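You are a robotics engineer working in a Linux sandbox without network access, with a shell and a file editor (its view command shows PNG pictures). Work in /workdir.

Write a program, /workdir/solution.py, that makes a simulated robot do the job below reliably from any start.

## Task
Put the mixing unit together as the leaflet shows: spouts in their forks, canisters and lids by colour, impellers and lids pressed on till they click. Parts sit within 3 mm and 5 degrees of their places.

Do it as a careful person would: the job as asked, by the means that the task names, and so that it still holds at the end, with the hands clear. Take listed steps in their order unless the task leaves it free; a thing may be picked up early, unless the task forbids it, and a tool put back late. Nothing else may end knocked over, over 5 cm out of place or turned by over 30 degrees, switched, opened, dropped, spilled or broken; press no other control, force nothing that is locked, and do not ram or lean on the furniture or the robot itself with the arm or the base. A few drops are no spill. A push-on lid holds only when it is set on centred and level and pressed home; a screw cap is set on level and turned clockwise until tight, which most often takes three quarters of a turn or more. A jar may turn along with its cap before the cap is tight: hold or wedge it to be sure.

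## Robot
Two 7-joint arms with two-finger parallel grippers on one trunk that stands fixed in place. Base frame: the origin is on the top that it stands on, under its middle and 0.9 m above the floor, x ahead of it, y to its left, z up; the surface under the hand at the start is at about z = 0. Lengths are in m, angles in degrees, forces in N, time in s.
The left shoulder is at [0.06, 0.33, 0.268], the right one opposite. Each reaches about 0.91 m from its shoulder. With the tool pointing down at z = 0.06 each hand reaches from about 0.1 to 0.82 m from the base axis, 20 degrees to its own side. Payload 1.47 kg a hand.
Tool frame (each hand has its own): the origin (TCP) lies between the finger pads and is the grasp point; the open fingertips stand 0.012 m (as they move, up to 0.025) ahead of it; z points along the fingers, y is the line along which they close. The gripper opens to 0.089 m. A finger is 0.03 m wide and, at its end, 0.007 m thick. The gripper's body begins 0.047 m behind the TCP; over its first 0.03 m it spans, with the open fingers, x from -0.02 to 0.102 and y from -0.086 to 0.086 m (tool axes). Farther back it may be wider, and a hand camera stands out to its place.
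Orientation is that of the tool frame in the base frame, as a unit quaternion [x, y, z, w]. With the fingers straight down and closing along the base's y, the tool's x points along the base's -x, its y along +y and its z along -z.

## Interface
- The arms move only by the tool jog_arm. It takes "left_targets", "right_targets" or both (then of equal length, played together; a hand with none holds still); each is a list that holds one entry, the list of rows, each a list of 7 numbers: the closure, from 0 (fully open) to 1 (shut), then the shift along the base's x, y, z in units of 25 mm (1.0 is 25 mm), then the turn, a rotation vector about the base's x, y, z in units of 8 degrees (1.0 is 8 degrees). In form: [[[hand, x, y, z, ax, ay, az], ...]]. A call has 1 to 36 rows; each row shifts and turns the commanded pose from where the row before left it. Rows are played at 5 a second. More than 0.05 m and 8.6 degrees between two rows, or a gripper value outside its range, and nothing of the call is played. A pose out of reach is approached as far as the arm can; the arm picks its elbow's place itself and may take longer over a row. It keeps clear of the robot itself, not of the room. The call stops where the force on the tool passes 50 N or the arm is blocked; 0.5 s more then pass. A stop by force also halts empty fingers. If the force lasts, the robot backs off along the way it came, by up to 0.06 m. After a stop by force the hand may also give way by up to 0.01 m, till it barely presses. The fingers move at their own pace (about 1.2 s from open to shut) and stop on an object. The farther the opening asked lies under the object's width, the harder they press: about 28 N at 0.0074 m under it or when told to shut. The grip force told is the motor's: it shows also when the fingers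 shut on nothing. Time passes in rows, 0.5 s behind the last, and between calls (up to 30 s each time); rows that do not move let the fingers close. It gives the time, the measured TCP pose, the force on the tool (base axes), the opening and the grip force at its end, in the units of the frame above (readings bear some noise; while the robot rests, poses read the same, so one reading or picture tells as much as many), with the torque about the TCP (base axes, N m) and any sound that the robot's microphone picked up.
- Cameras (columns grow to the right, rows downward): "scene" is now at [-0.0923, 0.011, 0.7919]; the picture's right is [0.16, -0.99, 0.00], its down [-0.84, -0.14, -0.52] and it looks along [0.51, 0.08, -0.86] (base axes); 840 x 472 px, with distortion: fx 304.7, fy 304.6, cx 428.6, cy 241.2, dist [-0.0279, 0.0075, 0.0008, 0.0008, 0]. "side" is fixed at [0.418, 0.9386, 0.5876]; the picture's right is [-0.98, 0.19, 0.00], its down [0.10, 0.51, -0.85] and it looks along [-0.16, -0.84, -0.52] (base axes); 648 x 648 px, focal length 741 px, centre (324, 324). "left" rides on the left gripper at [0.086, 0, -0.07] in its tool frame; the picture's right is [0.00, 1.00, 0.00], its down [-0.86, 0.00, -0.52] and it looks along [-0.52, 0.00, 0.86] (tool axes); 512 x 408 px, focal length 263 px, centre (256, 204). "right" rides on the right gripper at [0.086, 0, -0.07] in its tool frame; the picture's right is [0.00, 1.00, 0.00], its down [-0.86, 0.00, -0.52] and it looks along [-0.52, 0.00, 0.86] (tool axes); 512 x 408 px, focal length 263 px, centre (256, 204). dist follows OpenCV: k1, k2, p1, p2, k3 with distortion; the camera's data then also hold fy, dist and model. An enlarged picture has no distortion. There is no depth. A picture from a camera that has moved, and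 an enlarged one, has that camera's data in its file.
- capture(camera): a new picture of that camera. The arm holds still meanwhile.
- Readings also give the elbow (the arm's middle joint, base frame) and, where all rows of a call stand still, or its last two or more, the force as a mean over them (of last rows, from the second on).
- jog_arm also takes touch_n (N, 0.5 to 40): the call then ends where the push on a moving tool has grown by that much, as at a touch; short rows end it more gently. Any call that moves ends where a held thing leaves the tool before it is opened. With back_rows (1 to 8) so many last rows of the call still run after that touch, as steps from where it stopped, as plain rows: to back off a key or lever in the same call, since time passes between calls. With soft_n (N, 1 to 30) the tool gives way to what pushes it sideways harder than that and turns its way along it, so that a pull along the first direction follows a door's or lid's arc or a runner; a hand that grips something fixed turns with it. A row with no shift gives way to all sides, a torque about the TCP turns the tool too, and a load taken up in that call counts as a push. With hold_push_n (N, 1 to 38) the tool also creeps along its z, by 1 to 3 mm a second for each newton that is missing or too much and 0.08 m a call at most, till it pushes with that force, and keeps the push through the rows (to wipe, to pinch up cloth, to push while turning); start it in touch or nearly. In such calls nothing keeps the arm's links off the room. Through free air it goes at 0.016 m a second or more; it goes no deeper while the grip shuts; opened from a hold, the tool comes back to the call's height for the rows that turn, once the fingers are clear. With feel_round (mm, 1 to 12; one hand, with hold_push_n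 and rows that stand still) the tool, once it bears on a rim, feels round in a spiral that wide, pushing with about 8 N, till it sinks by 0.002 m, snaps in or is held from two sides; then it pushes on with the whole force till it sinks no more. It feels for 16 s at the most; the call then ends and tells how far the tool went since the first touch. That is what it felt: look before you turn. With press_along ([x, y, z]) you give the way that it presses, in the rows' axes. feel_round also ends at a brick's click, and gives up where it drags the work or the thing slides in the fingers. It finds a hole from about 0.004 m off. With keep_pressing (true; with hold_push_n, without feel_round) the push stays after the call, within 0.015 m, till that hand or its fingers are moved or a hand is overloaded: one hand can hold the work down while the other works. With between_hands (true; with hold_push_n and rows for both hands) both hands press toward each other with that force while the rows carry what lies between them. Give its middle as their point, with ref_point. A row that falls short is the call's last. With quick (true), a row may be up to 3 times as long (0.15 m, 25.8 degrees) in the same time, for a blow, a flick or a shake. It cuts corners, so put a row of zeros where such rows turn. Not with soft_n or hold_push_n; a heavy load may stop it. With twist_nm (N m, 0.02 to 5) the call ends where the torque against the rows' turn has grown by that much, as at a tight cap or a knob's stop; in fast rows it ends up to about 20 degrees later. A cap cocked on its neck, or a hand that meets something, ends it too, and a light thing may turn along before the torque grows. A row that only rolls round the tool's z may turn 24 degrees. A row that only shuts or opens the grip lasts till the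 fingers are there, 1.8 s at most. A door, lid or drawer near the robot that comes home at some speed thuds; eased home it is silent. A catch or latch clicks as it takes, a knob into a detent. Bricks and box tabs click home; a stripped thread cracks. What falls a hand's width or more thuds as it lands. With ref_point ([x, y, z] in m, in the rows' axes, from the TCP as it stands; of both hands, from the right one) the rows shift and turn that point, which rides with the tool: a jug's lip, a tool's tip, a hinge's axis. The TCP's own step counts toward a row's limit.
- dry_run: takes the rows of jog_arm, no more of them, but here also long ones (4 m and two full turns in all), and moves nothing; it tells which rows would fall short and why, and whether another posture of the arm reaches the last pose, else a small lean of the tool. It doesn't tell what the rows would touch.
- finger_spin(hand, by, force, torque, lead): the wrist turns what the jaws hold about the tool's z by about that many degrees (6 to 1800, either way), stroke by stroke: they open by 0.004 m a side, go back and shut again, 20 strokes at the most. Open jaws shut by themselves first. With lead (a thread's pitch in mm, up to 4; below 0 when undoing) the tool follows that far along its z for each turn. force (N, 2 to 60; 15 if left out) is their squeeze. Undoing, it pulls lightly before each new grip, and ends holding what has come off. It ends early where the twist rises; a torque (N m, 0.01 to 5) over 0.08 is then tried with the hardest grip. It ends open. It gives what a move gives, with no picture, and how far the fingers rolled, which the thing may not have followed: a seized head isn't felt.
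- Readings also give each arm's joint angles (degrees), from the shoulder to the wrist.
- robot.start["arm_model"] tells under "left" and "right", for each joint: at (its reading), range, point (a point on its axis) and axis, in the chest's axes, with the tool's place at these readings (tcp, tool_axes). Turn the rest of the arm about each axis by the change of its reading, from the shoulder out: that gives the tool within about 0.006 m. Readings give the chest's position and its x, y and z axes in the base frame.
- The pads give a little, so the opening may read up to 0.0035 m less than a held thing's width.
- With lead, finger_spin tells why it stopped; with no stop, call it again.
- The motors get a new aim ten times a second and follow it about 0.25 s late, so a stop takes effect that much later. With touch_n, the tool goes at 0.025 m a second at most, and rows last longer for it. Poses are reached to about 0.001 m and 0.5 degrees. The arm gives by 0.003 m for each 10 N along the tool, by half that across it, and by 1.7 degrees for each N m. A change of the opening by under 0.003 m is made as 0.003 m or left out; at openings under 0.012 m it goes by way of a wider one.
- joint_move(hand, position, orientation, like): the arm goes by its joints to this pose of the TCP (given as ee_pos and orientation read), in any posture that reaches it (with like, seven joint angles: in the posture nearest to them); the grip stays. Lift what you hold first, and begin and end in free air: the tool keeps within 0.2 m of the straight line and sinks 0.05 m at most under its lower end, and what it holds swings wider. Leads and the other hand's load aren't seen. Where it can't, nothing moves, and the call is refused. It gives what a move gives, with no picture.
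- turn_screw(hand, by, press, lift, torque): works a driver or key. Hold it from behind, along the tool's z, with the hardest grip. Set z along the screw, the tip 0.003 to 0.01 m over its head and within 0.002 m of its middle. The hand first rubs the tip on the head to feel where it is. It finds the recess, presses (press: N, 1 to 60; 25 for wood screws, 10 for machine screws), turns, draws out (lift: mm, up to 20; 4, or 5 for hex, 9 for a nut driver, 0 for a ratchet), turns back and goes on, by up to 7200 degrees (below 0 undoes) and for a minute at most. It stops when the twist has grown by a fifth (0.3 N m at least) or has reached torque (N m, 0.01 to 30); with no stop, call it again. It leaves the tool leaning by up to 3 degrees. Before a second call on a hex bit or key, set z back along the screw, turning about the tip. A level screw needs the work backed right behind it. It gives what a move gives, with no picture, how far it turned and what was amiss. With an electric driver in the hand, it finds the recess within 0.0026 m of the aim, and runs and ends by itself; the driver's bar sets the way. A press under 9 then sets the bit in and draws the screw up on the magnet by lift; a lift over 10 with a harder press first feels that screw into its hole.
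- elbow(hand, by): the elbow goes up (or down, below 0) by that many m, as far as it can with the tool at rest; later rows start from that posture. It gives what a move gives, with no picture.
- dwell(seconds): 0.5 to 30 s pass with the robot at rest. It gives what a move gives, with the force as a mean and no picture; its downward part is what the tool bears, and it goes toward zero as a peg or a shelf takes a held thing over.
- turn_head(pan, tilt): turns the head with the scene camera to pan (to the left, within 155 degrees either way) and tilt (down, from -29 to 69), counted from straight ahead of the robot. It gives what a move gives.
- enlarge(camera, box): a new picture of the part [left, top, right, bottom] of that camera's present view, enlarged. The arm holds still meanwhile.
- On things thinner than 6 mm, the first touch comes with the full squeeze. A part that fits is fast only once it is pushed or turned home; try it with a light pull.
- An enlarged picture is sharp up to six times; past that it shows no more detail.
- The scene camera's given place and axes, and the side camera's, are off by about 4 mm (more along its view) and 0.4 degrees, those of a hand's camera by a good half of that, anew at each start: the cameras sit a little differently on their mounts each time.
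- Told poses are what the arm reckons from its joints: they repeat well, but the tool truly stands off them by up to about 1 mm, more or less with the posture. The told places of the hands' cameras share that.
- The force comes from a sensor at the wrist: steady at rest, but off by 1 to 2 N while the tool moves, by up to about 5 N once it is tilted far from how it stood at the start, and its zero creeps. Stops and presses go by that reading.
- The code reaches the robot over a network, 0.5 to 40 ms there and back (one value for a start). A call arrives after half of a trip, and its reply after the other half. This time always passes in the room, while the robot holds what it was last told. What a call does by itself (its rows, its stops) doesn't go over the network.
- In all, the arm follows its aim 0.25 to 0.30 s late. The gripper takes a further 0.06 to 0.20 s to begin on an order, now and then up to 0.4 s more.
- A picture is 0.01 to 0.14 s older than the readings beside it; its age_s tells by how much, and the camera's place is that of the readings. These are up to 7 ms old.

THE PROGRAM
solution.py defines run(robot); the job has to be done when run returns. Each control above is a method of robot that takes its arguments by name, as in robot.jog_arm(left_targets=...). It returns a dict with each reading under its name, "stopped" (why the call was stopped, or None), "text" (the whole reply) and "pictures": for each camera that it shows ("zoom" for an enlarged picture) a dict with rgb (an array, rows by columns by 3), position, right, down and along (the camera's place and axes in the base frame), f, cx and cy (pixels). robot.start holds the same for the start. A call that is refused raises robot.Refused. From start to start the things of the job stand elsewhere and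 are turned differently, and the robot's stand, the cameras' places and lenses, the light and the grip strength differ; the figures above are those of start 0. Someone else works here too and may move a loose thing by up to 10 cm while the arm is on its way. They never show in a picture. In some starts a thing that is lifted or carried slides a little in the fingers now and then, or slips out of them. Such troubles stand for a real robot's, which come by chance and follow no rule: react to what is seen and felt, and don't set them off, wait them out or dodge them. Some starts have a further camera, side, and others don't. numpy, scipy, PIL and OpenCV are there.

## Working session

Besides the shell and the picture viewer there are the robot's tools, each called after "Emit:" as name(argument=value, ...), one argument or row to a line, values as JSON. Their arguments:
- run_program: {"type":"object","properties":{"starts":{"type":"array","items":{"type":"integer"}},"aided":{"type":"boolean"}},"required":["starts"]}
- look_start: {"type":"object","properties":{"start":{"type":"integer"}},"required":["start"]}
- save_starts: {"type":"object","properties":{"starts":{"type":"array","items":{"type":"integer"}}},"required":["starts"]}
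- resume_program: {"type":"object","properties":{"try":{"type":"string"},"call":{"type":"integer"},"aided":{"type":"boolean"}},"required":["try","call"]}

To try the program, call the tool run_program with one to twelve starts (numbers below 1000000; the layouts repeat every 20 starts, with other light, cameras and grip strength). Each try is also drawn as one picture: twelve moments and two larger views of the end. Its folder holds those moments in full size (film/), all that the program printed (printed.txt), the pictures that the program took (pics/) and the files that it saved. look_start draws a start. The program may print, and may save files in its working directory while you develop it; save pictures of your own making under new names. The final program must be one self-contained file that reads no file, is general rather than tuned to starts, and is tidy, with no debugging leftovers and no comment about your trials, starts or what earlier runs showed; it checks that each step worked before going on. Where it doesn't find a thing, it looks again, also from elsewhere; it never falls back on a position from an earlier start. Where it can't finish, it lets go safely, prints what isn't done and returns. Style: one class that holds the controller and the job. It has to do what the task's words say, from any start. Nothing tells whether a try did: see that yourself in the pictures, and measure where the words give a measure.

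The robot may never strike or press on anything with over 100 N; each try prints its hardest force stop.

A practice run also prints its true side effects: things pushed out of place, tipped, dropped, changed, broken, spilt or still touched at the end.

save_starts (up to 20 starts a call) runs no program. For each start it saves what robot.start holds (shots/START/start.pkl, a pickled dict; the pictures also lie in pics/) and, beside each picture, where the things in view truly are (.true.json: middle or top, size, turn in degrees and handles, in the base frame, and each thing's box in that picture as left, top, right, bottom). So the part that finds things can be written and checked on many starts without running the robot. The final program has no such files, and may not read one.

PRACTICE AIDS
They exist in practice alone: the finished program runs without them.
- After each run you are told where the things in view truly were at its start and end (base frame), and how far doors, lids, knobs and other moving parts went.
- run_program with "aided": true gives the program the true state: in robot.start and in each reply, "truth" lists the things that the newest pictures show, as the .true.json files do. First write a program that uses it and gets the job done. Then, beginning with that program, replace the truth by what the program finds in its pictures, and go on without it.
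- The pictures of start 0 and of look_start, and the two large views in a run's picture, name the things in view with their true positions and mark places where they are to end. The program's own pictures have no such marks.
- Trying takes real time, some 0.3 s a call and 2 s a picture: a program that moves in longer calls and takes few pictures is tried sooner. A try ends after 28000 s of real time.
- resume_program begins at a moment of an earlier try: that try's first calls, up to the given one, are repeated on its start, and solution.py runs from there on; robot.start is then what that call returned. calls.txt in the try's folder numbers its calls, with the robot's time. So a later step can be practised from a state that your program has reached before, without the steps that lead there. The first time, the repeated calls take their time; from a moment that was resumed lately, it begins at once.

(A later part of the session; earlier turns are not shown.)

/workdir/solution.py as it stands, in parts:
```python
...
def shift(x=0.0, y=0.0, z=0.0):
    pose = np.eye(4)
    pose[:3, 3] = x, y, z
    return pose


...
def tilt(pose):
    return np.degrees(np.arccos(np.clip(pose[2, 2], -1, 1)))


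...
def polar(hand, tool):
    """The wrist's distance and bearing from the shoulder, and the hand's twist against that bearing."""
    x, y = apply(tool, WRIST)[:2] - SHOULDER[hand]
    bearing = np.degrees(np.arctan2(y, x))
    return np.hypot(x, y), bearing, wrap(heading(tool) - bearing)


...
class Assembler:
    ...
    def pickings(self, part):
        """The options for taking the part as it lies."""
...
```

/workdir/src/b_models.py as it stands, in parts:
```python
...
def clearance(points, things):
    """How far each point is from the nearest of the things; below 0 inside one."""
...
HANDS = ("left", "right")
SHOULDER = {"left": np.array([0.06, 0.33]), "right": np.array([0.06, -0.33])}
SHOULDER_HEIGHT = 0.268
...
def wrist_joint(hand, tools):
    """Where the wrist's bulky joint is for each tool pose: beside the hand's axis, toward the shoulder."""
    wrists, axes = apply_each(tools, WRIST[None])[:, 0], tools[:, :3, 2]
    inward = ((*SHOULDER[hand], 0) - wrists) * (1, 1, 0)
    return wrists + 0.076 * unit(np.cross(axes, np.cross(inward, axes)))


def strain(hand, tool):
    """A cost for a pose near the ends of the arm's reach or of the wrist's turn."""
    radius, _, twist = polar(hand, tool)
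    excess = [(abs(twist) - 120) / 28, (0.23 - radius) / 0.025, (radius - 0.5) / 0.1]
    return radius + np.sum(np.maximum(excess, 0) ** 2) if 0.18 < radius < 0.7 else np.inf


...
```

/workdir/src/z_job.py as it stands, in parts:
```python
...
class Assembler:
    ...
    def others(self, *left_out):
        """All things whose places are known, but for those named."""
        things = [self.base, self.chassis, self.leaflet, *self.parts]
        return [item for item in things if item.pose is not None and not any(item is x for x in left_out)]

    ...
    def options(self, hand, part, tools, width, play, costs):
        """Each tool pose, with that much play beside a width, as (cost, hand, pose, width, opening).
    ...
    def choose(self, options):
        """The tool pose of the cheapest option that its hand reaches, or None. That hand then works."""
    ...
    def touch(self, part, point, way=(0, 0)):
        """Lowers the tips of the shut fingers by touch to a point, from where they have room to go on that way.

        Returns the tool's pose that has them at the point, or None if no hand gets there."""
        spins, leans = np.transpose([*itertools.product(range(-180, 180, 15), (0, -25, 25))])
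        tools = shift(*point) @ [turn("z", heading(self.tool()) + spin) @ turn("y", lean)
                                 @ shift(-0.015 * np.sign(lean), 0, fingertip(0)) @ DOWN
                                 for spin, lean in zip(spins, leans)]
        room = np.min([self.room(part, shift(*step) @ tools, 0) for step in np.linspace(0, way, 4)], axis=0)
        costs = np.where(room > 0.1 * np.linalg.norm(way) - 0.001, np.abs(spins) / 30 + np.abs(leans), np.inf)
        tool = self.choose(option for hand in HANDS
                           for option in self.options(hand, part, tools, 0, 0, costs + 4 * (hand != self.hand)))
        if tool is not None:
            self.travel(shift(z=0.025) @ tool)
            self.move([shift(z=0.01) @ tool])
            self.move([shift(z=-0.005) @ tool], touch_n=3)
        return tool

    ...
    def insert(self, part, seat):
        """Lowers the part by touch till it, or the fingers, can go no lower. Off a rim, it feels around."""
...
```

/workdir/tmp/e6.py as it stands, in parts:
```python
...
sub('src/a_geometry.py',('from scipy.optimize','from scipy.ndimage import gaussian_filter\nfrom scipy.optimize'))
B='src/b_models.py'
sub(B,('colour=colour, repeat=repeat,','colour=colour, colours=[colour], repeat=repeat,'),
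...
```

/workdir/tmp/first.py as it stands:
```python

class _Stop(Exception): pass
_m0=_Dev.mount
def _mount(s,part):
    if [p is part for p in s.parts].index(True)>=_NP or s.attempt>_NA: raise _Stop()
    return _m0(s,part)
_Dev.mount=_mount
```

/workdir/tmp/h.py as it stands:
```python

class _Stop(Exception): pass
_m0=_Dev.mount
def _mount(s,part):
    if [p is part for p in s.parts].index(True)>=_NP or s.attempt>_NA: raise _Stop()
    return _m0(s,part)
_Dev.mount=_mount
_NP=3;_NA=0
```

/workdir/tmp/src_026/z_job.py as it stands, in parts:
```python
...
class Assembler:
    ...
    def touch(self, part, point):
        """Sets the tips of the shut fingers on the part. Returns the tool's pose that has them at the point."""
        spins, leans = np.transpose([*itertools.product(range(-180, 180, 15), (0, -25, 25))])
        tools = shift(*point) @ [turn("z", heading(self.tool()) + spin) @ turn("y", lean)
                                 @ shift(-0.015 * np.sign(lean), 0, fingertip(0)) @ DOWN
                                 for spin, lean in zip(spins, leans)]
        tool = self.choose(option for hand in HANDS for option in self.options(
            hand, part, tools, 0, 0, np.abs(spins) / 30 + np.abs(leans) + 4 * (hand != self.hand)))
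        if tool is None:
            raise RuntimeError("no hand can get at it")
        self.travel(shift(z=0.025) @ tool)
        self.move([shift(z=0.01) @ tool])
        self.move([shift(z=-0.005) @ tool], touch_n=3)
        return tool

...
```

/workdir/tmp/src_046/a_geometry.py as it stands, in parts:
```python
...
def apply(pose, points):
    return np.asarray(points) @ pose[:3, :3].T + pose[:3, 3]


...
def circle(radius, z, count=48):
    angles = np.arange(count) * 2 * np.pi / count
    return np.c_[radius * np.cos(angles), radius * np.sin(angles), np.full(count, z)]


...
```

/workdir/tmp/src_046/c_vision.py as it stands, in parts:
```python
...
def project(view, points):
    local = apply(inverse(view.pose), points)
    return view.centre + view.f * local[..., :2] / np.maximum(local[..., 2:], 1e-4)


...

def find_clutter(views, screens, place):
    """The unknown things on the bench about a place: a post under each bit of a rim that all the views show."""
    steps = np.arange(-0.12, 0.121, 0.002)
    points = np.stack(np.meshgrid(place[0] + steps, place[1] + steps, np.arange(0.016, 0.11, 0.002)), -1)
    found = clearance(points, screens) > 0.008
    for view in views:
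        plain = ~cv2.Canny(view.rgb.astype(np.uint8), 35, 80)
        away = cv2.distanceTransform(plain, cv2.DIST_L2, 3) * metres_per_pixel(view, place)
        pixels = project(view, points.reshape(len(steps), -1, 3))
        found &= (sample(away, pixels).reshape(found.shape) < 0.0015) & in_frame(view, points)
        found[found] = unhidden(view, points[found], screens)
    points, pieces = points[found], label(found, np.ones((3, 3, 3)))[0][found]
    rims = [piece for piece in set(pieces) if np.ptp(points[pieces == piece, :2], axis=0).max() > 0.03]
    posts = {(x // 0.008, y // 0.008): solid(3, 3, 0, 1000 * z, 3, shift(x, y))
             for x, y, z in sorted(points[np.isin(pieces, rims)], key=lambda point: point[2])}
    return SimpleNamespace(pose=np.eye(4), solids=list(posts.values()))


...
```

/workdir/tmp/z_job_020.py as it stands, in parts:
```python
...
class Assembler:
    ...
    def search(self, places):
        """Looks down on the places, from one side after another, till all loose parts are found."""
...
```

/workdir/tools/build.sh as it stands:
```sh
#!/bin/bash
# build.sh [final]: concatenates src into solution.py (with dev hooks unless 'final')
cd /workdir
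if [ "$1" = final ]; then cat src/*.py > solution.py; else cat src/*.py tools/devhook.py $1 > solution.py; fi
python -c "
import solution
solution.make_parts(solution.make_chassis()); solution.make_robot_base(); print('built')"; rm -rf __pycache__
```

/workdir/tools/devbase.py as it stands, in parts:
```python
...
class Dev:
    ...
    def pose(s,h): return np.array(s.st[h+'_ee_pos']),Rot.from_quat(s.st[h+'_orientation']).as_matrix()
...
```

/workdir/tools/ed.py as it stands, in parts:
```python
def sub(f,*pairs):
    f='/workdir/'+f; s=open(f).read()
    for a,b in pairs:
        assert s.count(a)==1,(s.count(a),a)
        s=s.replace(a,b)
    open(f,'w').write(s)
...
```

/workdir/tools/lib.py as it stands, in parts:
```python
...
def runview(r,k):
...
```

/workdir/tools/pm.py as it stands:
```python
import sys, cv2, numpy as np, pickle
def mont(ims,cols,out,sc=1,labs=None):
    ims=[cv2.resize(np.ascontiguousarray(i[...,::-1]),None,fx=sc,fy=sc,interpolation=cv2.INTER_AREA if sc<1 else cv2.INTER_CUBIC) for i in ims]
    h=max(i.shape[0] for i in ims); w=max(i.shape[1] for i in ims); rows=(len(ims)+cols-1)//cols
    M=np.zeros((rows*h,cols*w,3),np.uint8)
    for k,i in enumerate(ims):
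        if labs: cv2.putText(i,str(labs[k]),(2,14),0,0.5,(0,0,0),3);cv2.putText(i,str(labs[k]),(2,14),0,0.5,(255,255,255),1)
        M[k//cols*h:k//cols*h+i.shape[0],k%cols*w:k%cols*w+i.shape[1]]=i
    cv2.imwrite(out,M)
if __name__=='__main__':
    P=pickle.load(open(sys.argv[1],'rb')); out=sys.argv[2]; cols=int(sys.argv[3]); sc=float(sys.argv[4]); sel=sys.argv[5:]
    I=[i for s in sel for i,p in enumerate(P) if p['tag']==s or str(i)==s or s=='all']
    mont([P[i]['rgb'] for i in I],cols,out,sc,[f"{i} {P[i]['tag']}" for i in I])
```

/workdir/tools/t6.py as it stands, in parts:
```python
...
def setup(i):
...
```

```bash
cd /workdir && export OMP_NUM_THREADS=1 && cat > tools/t45.py <<'E'
from lib import *
ims=[]
cl=runview('049_start141',26)[2]['clutter']
P=np.array([apply(f,(0,0,h[2])) for f,h,c in cl]); print((P*1000).round())
for k in (24,25,26):
    v,T,m=runview('049_start141',k); im=np.clip(v.rgb,0,255).astype(np.uint8).copy()
    for u in project(v,P): cv2.circle(im,tuple(int(x) for x in u),3,(255,0,255),-1)
    ims.append(im)
mont(ims,3,'/workdir/tmp/m.png',1,['']*3)
E
cd tools && python t45.py | tr '\n' ' ' | tr -s ' '
```

```text
[[ 189. -338. 20.] [ 183. -338. 16.] [ 183. -330. 18.] [ 189. -330. 28.] [ 123. -330. 22.] [ 117. -330. 16.] [ 119. -328. 18.] [ 127. -322. 24.] [ 183. -322. 18.] [ 191. -322. 30.] [ 127. -314. 32.] [ 183. -314. 18.] [ 189. -320. 28.] [ 127. -306. 38.] [ 183. -306. 18.] [ 119. -298. 18.] [ 121. -300. 18.] [ 115. -294. 18.] [ 111. -290. 16.] [ 183. -290. 18.] [ 105. -284. 16.] [ 183. -282. 18.] [ 191. -282. 30.] [ 103. -282. 16.] [ 183. -274. 18.] [ 191. -274. 30.] [ 183. -266. 18.] [ 191. -270. 30.] [ 183. -258. 18.] [ 185. -264. 22.] [ 183. -250. 18.] [ 187. -250. 24.] [ 183. -242. 18.] [ 187. -248. 24.] [ 183. -234. 18.] [ 187. -238.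 24.] [ 183. -226. 18.] [ 187. -226. 24.] [ 183. -218. 18.] [ 191. -218. 28.] [ 183. -210. 22.] [ 185. -212. 28.] [ 187. -312. 24.] [ 183. -298. 18.] [ 185. -304. 22.] [ 185. -290. 22.] [ 197. -274. 38.] [ 193. -220. 28.] [ 195. -322. 36.] [ 199. -226. 24.] [ 199. -268. 42.] [ 205. -322. 38.] [ 129. -322. 30.] [ 131. -314. 38.] [ 197. -284. 38.] [ 199. -314. 42.] [ 203. -316. 46.] [ 131. -310. 40.] [ 199. -264. 40.] [ 199. -308. 42.] [ 207. -310. 52.] [ 211. -310. 52.] [ 213. -314. 48.] [ 201. -268. 44.] [ 225. -282. 80.] [ 239. -284. 82.] [ 231. -280. 76.] [ 247. -282. 86.] [ 247. -276. 92.] [ 253. -274. 94.]] 
```

View /workdir/tmp/m.png

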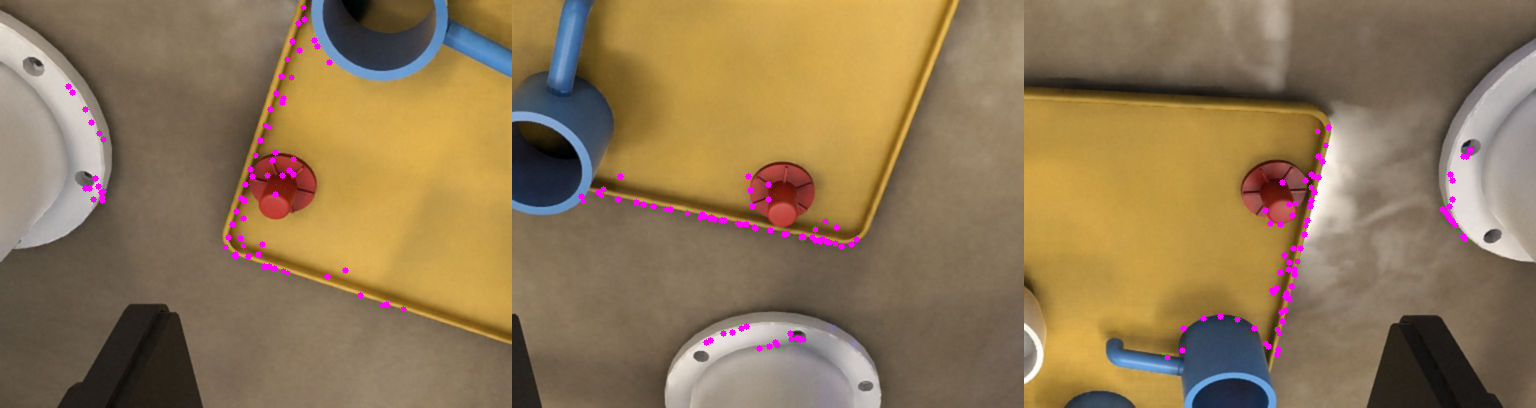

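```bash
cd /workdir && cat tools/ed.py && grep -n "note_clutter" -A9 src/z_job.py | head -12; grep -n "def find_trays" -A28 src/c_vision.py; cat tools/t38.py | head -40
```

```text
def sub(f,*pairs):
    f='/workdir/'+f; s=open(f).read()
    for a,b in pairs:
        assert s.count(a)==1,(s.count(a),a)
        s=s.replace(a,b)
    open(f,'w').write(s)
import re
def fn(f,name,new):
    """replace the def called name (any indent) by new"""
    f='/workdir/'+f; s=open(f).read()
    m=list(re.finditer(r'^( *)def '+name+r'\(.*\n(?:(?:\1 +.*)?\n)*?(?=\n*(?:^(?!\1 )[ ]*\S|\Z))',s,re.M))
    assert len(m)>=1,name
    m=m[0]; open(f,'w').write(s[:m.start()]+(new.strip('\n')+'\n' if new.strip() else '')+(s[m.end():] if new.strip() else s[m.end():].lstrip('\n')))
308:    def note_clutter(self, part):
309-        """Looks what else stands about a part that has got off the trays onto the bench."""
310-        middle, self.clutter = middle_of(part, part.pose), []
311-        if clearance(middle, self.trays) > -0.02 and clearance(middle * (1, 1, 0), [self.chassis]) > 0.001:
312-            self.use_nearest(middle)
313-            views = self.look_around(middle + (0, 0, 0.02), 0.08)
314-            if len(views) == 3:
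315-                self.clutter = [find_clutter(views, self.others(), middle)]
316-
317-    def overview(self):
--
496:        self.note_clutter(part)
335:def find_trays(view, screens):
336-    """The yellow trays in the view, each with its pose, its area and a solid for the room over it."""
337-    points, yellow = from_above(view, "yellow", 0.008)
338-    mask = ((yellow > 0.5) & (clearance(points, screens) > 0.01)).astype(np.uint8)
339-    for operation, size in ((cv2.MORPH_OPEN, 2), (cv2.MORPH_CLOSE, 9)):
340-        mask = cv2.morphologyEx(mask, operation, np.ones((size, size), np.uint8))
341-    trays = []
342-    for contour in cv2.findContours(mask, cv2.RETR_EXTERNAL, cv2.CHAIN_APPROX_SIMPLE)[0]:
343-        if cv2.contourArea(contour) * CELL ** 2 > 0.012:
344-            middle, size, angle = cv2.minAreaRect(contour)
345-            trays.append(SimpleNamespace(
346-                pose=shift(*points[0, 0, :2] + CELL * np.array(middle)) @ turn("z", angle), area=np.prod(size),
347-                solids=[solid(*500 * CELL * np.array(size), -500, 500)]))
348-    return trays
349-
350-
351-def seeds(view, item, height, screens):
352-    """Places at a height with a patch of the item's colour and size; those on a tray come first."""
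353-    points, patch = from_above(view, item.colour, height)
354-    inner, outer = (cv2.GaussianBlur(patch, (0, 0), k * item.patch / CELL) for k in (1, 2.5))
355-    tray = cv2.GaussianBlur(from_above(view, "yellow", height)[1], (0, 0), 0.03 / CELL)
356-    score = (inner - 0.9 * outer) * (1 + 6 * tray) * in_frame(view, points)
357-    peaks = (score > 0.06) & (score == cv2.dilate(score, np.ones((9, 9), np.uint8)))
358-    points = points[peaks][np.argsort(-score[peaks])]
359-    return points[unhidden(view, points, screens) & (clearance(points, screens) > 0.004)]
360-
361-
362-def discover(view, item, screens, stance, place, radius):
363-    """The best match of the item within a radius of a place; stance is how it stands, but for place and heading."""
from lib import *
def jv(r,k):
    p=json.load(open(f'/workdir/runs/{r}/pics/{k}_zoom.json')); p['rgb']=cv2.imread(f'/workdir/runs/{r}/pics/{k}_zoom.png')[...,::-1]; return make_view(p)
ims=[]
for ks in ((470,473,476),(460,463,466)):
    V=[jv('037_start138',k) for k in ks]
    lid=copy.copy(THINGS['coffee lid']); lid.pose=shift(.465,.316,0)@turn('z',-91); ch=THINGS['chassis']; ch.pose=shift(.27,.11)@turn('z',180)
    t=time.time(); c=find_clutter(V,[lid,ch],lid.pose[:3,3]); print(time.time()-t,len(c.solids))
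    tops=np.array([s[0][:3,3]*(1,1,2) for s in c.solids]).reshape(-1,3); print(np.histogram(tops[:,2]*1000,range(10,111,10))[0])
    for v in V:
        im=v.rgb.astype(np.uint8).copy(); im[cv2.Canny(im,50,100)>0]=(0,255,255)
        for u in project(v,tops): cv2.circle(im,tuple(map(int,u)),3,(255,0,0),-1)
        ims.append(im)
mont(ims,3,'../tmp/m.png',0.7)
```

```bash
cd /workdir && grep -h "pick " runs/0[2-4]*_start*/log.txt | awk '{for(i=1;i<=NF;i++) if($i=="polar"){s=$0; sub(/.*polar \[ */,"",s); split(s,a," "); if (a[1]+0<0.235) print $0}}' | sort | uniq | head -40; grep -h "J \[" runs/0[2-4]*_start*/log.txt | python3 -c "
import sys,re,collections
c=collections.Counter()
for l in sys.stdin:
    m=re.search(r'J \[(.*?)\]',l)
    if m:
        j=int(m.group(1).split(',')[3])
        if j>170: c[j]+=1
print(sorted(c.items()))"
```

```text
    pick left (164.5,253.8,45.0 h-93.7 t24.0) polar [  0.2  -60.94 -32.73]
    pick left (181.7,375.2,44.9 h83.2 t24.0) polar [ 0.2  47.3  35.88]
    pick left (183.6,429.8,43.3 h89.7 t12.0) polar [ 0.2  50.65 39.04]
    pick left (183.9,428.6,44.2 h90.1 t23.8) polar [ 0.23 57.9  32.2 ]
    pick left (184.3,374.2,44.9 h-96.7 t24.0) polar [   0.2    46.62 -143.31]
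    pick left (184.3,374.2,44.9 h-96.7 t24.0) polar [   0.2    46.65 -143.34]
    pick left (184.4,374.2,44.9 h-96.8 t24.0) polar [   0.2    46.6  -143.36]
    pick left (184.4,374.3,44.9 h-96.6 t24.0) polar [   0.2    46.64 -143.27]
    pick left (184.5,373.7,44.9 h-97.0 t24.0) polar [   0.2    46.37 -143.33]
    pick left (187.6,399.7,45.0 h-96.8 t24.0) polar [   0.22   50.52 -147.36]
    pick left (189.4,410.0,41.0 h-90.4 t24.0) polar [   0.22   54.2  -144.59]
    pick left (192.2,295.6,47.5 h-115.9 t26.1) polar [   0.22    7.92 -123.85]
    pick left (194.2,423.5,43.3 h90.0 t12.0) polar [ 0.2  47.17 42.79]
    pick left (194.4,425.9,43.3 h-90.1 t12.0) polar [   0.2    47.58 -137.69]
    pick left (194.6,378.8,44.9 h90.3 t24.0) polar [ 0.2  48.05 42.23]
    pick left (194.7,379.2,44.9 h90.3 t24.0) polar [ 0.2  48.1  42.16]
    pick left (194.7,407.6,44.9 h90.2 t24.0) polar [ 0.22 52.96 37.28]
    pick left (194.8,378.5,44.9 h90.1 t24.0) polar [ 0.2  47.9  42.18]
    pick left (194.8,378.8,44.9 h90.2 t24.0) polar [ 0.2  47.97 42.18]
    pick left (194.8,379.1,44.9 h90.0 t24.0) polar [ 0.2  47.95 42.01]
    pick left (194.8,379.3,44.9 h90.0 t24.0) polar [ 0.2  48.03 42.  ]
    pick left (194.8,407.0,44.9 h90.0 t24.0) polar [ 0.22 52.78 37.23]
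    pick left (194.8,407.1,44.9 h89.9 t24.0) polar [ 0.22 52.77 37.16]
    pick left (194.8,407.3,44.9 h90.0 t24.0) polar [ 0.22 52.83 37.19]
    pick left (194.9,363.6,45.4 h89.9 t36.0) polar [ 0.22 52.93 37.  ]
    pick left (195.1,362.6,45.4 h90.2 t36.0) polar [ 0.22 52.89 37.33]
    pick left (195.3,416.1,42.8 h88.8 t12.0) polar [ 0.19 45.23 43.57]
    pick left (196.0,364.3,45.4 h90.5 t36.0) polar [ 0.22 53.07 37.43]
    pick left (196.0,379.2,44.9 h90.0 t24.0) polar [ 0.2  47.74 42.3 ]
    pick left (196.8,400.4,44.9 h-84.7 t24.0) polar [   0.21   53.19 -137.87]
    pick left (197.0,400.7,44.9 h-84.8 t24.0) polar [   0.21   53.16 -137.95]
    pick left (197.2,401.0,44.9 h95.3 t24.0) polar [ 0.21 53.23 42.12]
    pick left (197.7,400.5,44.9 h-84.7 t24.0) polar [   0.21   53.01 -137.7 ]
    pick left (198.6,401.0,44.9 h95.4 t24.0) polar [ 0.21 52.92 42.45]
    pick left (201.1,401.4,43.3 h-0.1 t12.0) polar [  0.21  20.31 -20.43]
    pick left (203.1,280.0,38.0 h83.7 t20.0) polar [  0.19 -45.02 128.75]
    pick left (207.3,325.9,44.7 h-96.4 t24.0) polar [   0.19   31.15 -127.52]
    pick left (212.2,282.4,38.7 h-120.2 t43.4) polar [   0.23   29.34 -149.52]
    pick left (216.2,465.0,41.7 h-64.1 t5.9) polar [   0.23   36.82 -100.91]
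    pick left (216.3,423.9,43.3 h92.0 t12.0) polar [ 0.21 43.21 48.77]
[(171, 175), (172, 173), (173, 113), (174, 200), (175, 115), (176, 131), (177, 66), (178, 110), (179, 65), (180, 69), (181, 65)]
```

```bash
cd /workdir && python - <<'E'
import sys; sys.path.insert(0,'tools')
from ed import *
sub('src/z_job.py',
("clearance(middle, self.trays) > -0.02 and","clearance(middle, self.trays) > -0.008 and"),
("find_clutter(views, self.others(), middle)","find_clutter(views, self.others(), self.trays, middle)"),
("""        tool = self.choose(option for hand in HANDS
                           for option in self.options(hand, part, tools, 0, 0, costs + 4 * (hand != self.hand)))
        if tool is not None:
""","""        tool = self.choose(option for hand in HANDS for option in self.options(
            hand, part, tools, 0, 0, costs + 4 * (hand != self.hand) + 40 * folded(hand, tools)))
        if tool is not None:
            self.shunned.append((self.hand, tool))
"""))
sub('src/c_vision.py',
("def find_clutter(views, screens, place):","def find_clutter(views, screens, trays, place):"),
("    found = clearance(points, screens) > 0.008\n","    found = clearance(points, screens + trays) > 0.008\n"))
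sub('src/b_models.py',
('''def strain(hand, tool):''','''def folded(hand, tools):
    """Whether each tool pose has the elbow bent to about its stop."""
    return np.linalg.norm(wrist_joint(hand, tools) - (*SHOULDER[hand], SHOULDER_HEIGHT), axis=1) < 0.14


def strain(hand, tool):'''))
E
(cat tmp/first.py; echo '_NP=1;_NA=5') > tmp/h.py; tools/build.sh tmp/h.py
```

```text
built
```

Emit:
resume_program(
  try="046_start144",
  call=95,
)

```text
start 144: the program ran to its end; ended at 486 s after 117 calls; force stops 0; side effects: none; picture: runs/050_start144/film.png
truly, at the start (base frame, m): mixer chassis middle [0.27, 0.11, 0.063], turned -90.0 degrees; mixer drip pan middle [0.195, 0.36, 0.014], turned -90.0 degrees; blue whipper chamber middle [0.202, -0.075, 0.025], turned 170.0 degrees; white mixer funnel middle [0.293, -0.075, 0.023], turned -90.0 degrees; black steam cover middle [0.38, -0.075, 0.012], turned -90.0 degrees; green tea canister middle [0.335, 0.378, 0.039], turned 106.0 degrees; blue whipper chamber middle [0.204, -0.165, 0.025], turned -90.0 degrees; white mixer funnel middle [0.293, -0.162, 0.023], turned -90.0 degrees; black steam cover middle [0.38, -0.162, 0.012], turned -90.0 degrees; brown coffee canister middle [0.331, 0.293, 0.039], turned -90.0 degrees; red impeller middle [0.19, -0.247, 0.015], turned -90.0 degrees; green canister lid middle [0.36, -0.25, 0.012], turned -90.0 degrees; red impeller middle [0.265, -0.247, 0.015], turned -90.0 degrees; brown canister lid middle [0.355, 0.467, 0.012], turned -90.0 degrees; mixing unit leaflet middle [0.555, -0.18, 0.133], turned -90.0 degrees; samosa middle [0.52, 0.165, 0.032], turned 90.0 degrees
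truly, at the end (base frame, m): mixer chassis middle [0.27, 0.11, 0.063], turned -90.0 degrees; mixer drip pan middle [0.182, 0.109, 0.018], turned 90.0 degrees; blue whipper chamber middle [0.203, -0.12, 0.025], turned 176.0 degrees; white mixer funnel middle [0.294, -0.112, 0.023], turned -84.0 degrees; black steam cover middle [0.38, -0.104, 0.012], turned -84.0 degrees; green tea canister middle [0.335, 0.378, 0.039], turned 106.0 degrees; blue whipper chamber middle [0.214, -0.21, 0.025], turned -85.0 degrees; white mixer funnel middle [0.302, -0.198, 0.023], turned -84.0 degrees; black steam cover middle [0.389, -0.19, 0.012], turned -84.0 degrees; brown coffee canister middle [0.331, 0.293, 0.039], turned -90.0 degrees; red impeller middle [0.208, -0.293, 0.015], turned -84.0 degrees; green canister lid middle [0.378, -0.279, 0.012], turned -84.0 degrees; red impeller middle [0.283, -0.286, 0.015], turned -84.0 degrees; brown canister lid middle [0.355, 0.467, 0.012], turned -90.0 degrees; yellow canister tray middle [0.28, 0.38, 0.006], turned -90.0 degrees; yellow draining tray middle [0.29, -0.199, 0.006], turned -84.0 degrees
pan: no hand could take it where it lay
CRASH
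```

```bash
cd /workdir; export OMP_NUM_THREADS=1 && cat > tools/t46.py <<'E'
from t6 import *
for i,xy in ((1,(0.199,-0.298)),(7,(0.151,-0.254))):
    A=setup(i); p=A.parts[0]; p.pose=p.below.pose@p.seat; p.mounted=True
    imps=sorted(A.parts[1:3],key=lambda q:q.pose[0,3]); p=imps[0]; print(p.pose[:3,3]); p.pose=shift(*xy,0.004)
    O=sorted(A.pickings(p),key=lambda o:o[0])
    print(sum(o[0]<np.inf for o in O),[(round(o[0],1),o[1],round(180-tilt(o[2])),np.round(polar(o[1],o[2]),2).tolist()) for o in O[:4]])
E
cd tools && python t46.py; cd .. && tools/build.sh final && awk 'length>120' solution.py | wc -l && grep -c "^class " solution.py && wc -l solution.py && python -m pyflakes solution.py 2>&1 | head; rm -rf tmp/src_051; cp -r src tmp/src_051
```

```text
[ 0.2 -0.3  0. ]
248 [(np.float64(4.5), 'left', 0, [0.64, -77.52, 87.52]), (np.float64(4.5), 'left', 0, [0.64, -77.52, 97.52]), (np.float64(4.5), 'left', 0, [0.64, -77.52, 57.52]), (np.float64(4.5), 'left', 0, [0.64, -77.52, -42.48])]
[ 0.15 -0.25  0.  ]
127 [(np.float64(4.3), 'left', 12, [0.57, -76.84, 116.84]), (np.float64(5.5), 'left', 12, [0.56, -77.3, 127.3]), (np.float64(5.6), 'left', 12, [0.57, -76.52, 106.52]), (np.float64(6.0), 'right', 24, [0.22, 39.93, 0.07])]
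built
0
1
1812 solution.py
python3.13: No module named pyflakes
```

```bash
cd /workdir; tail -3 solution.py
```

```text
def run(robot):
    Assembler(robot).run()
```

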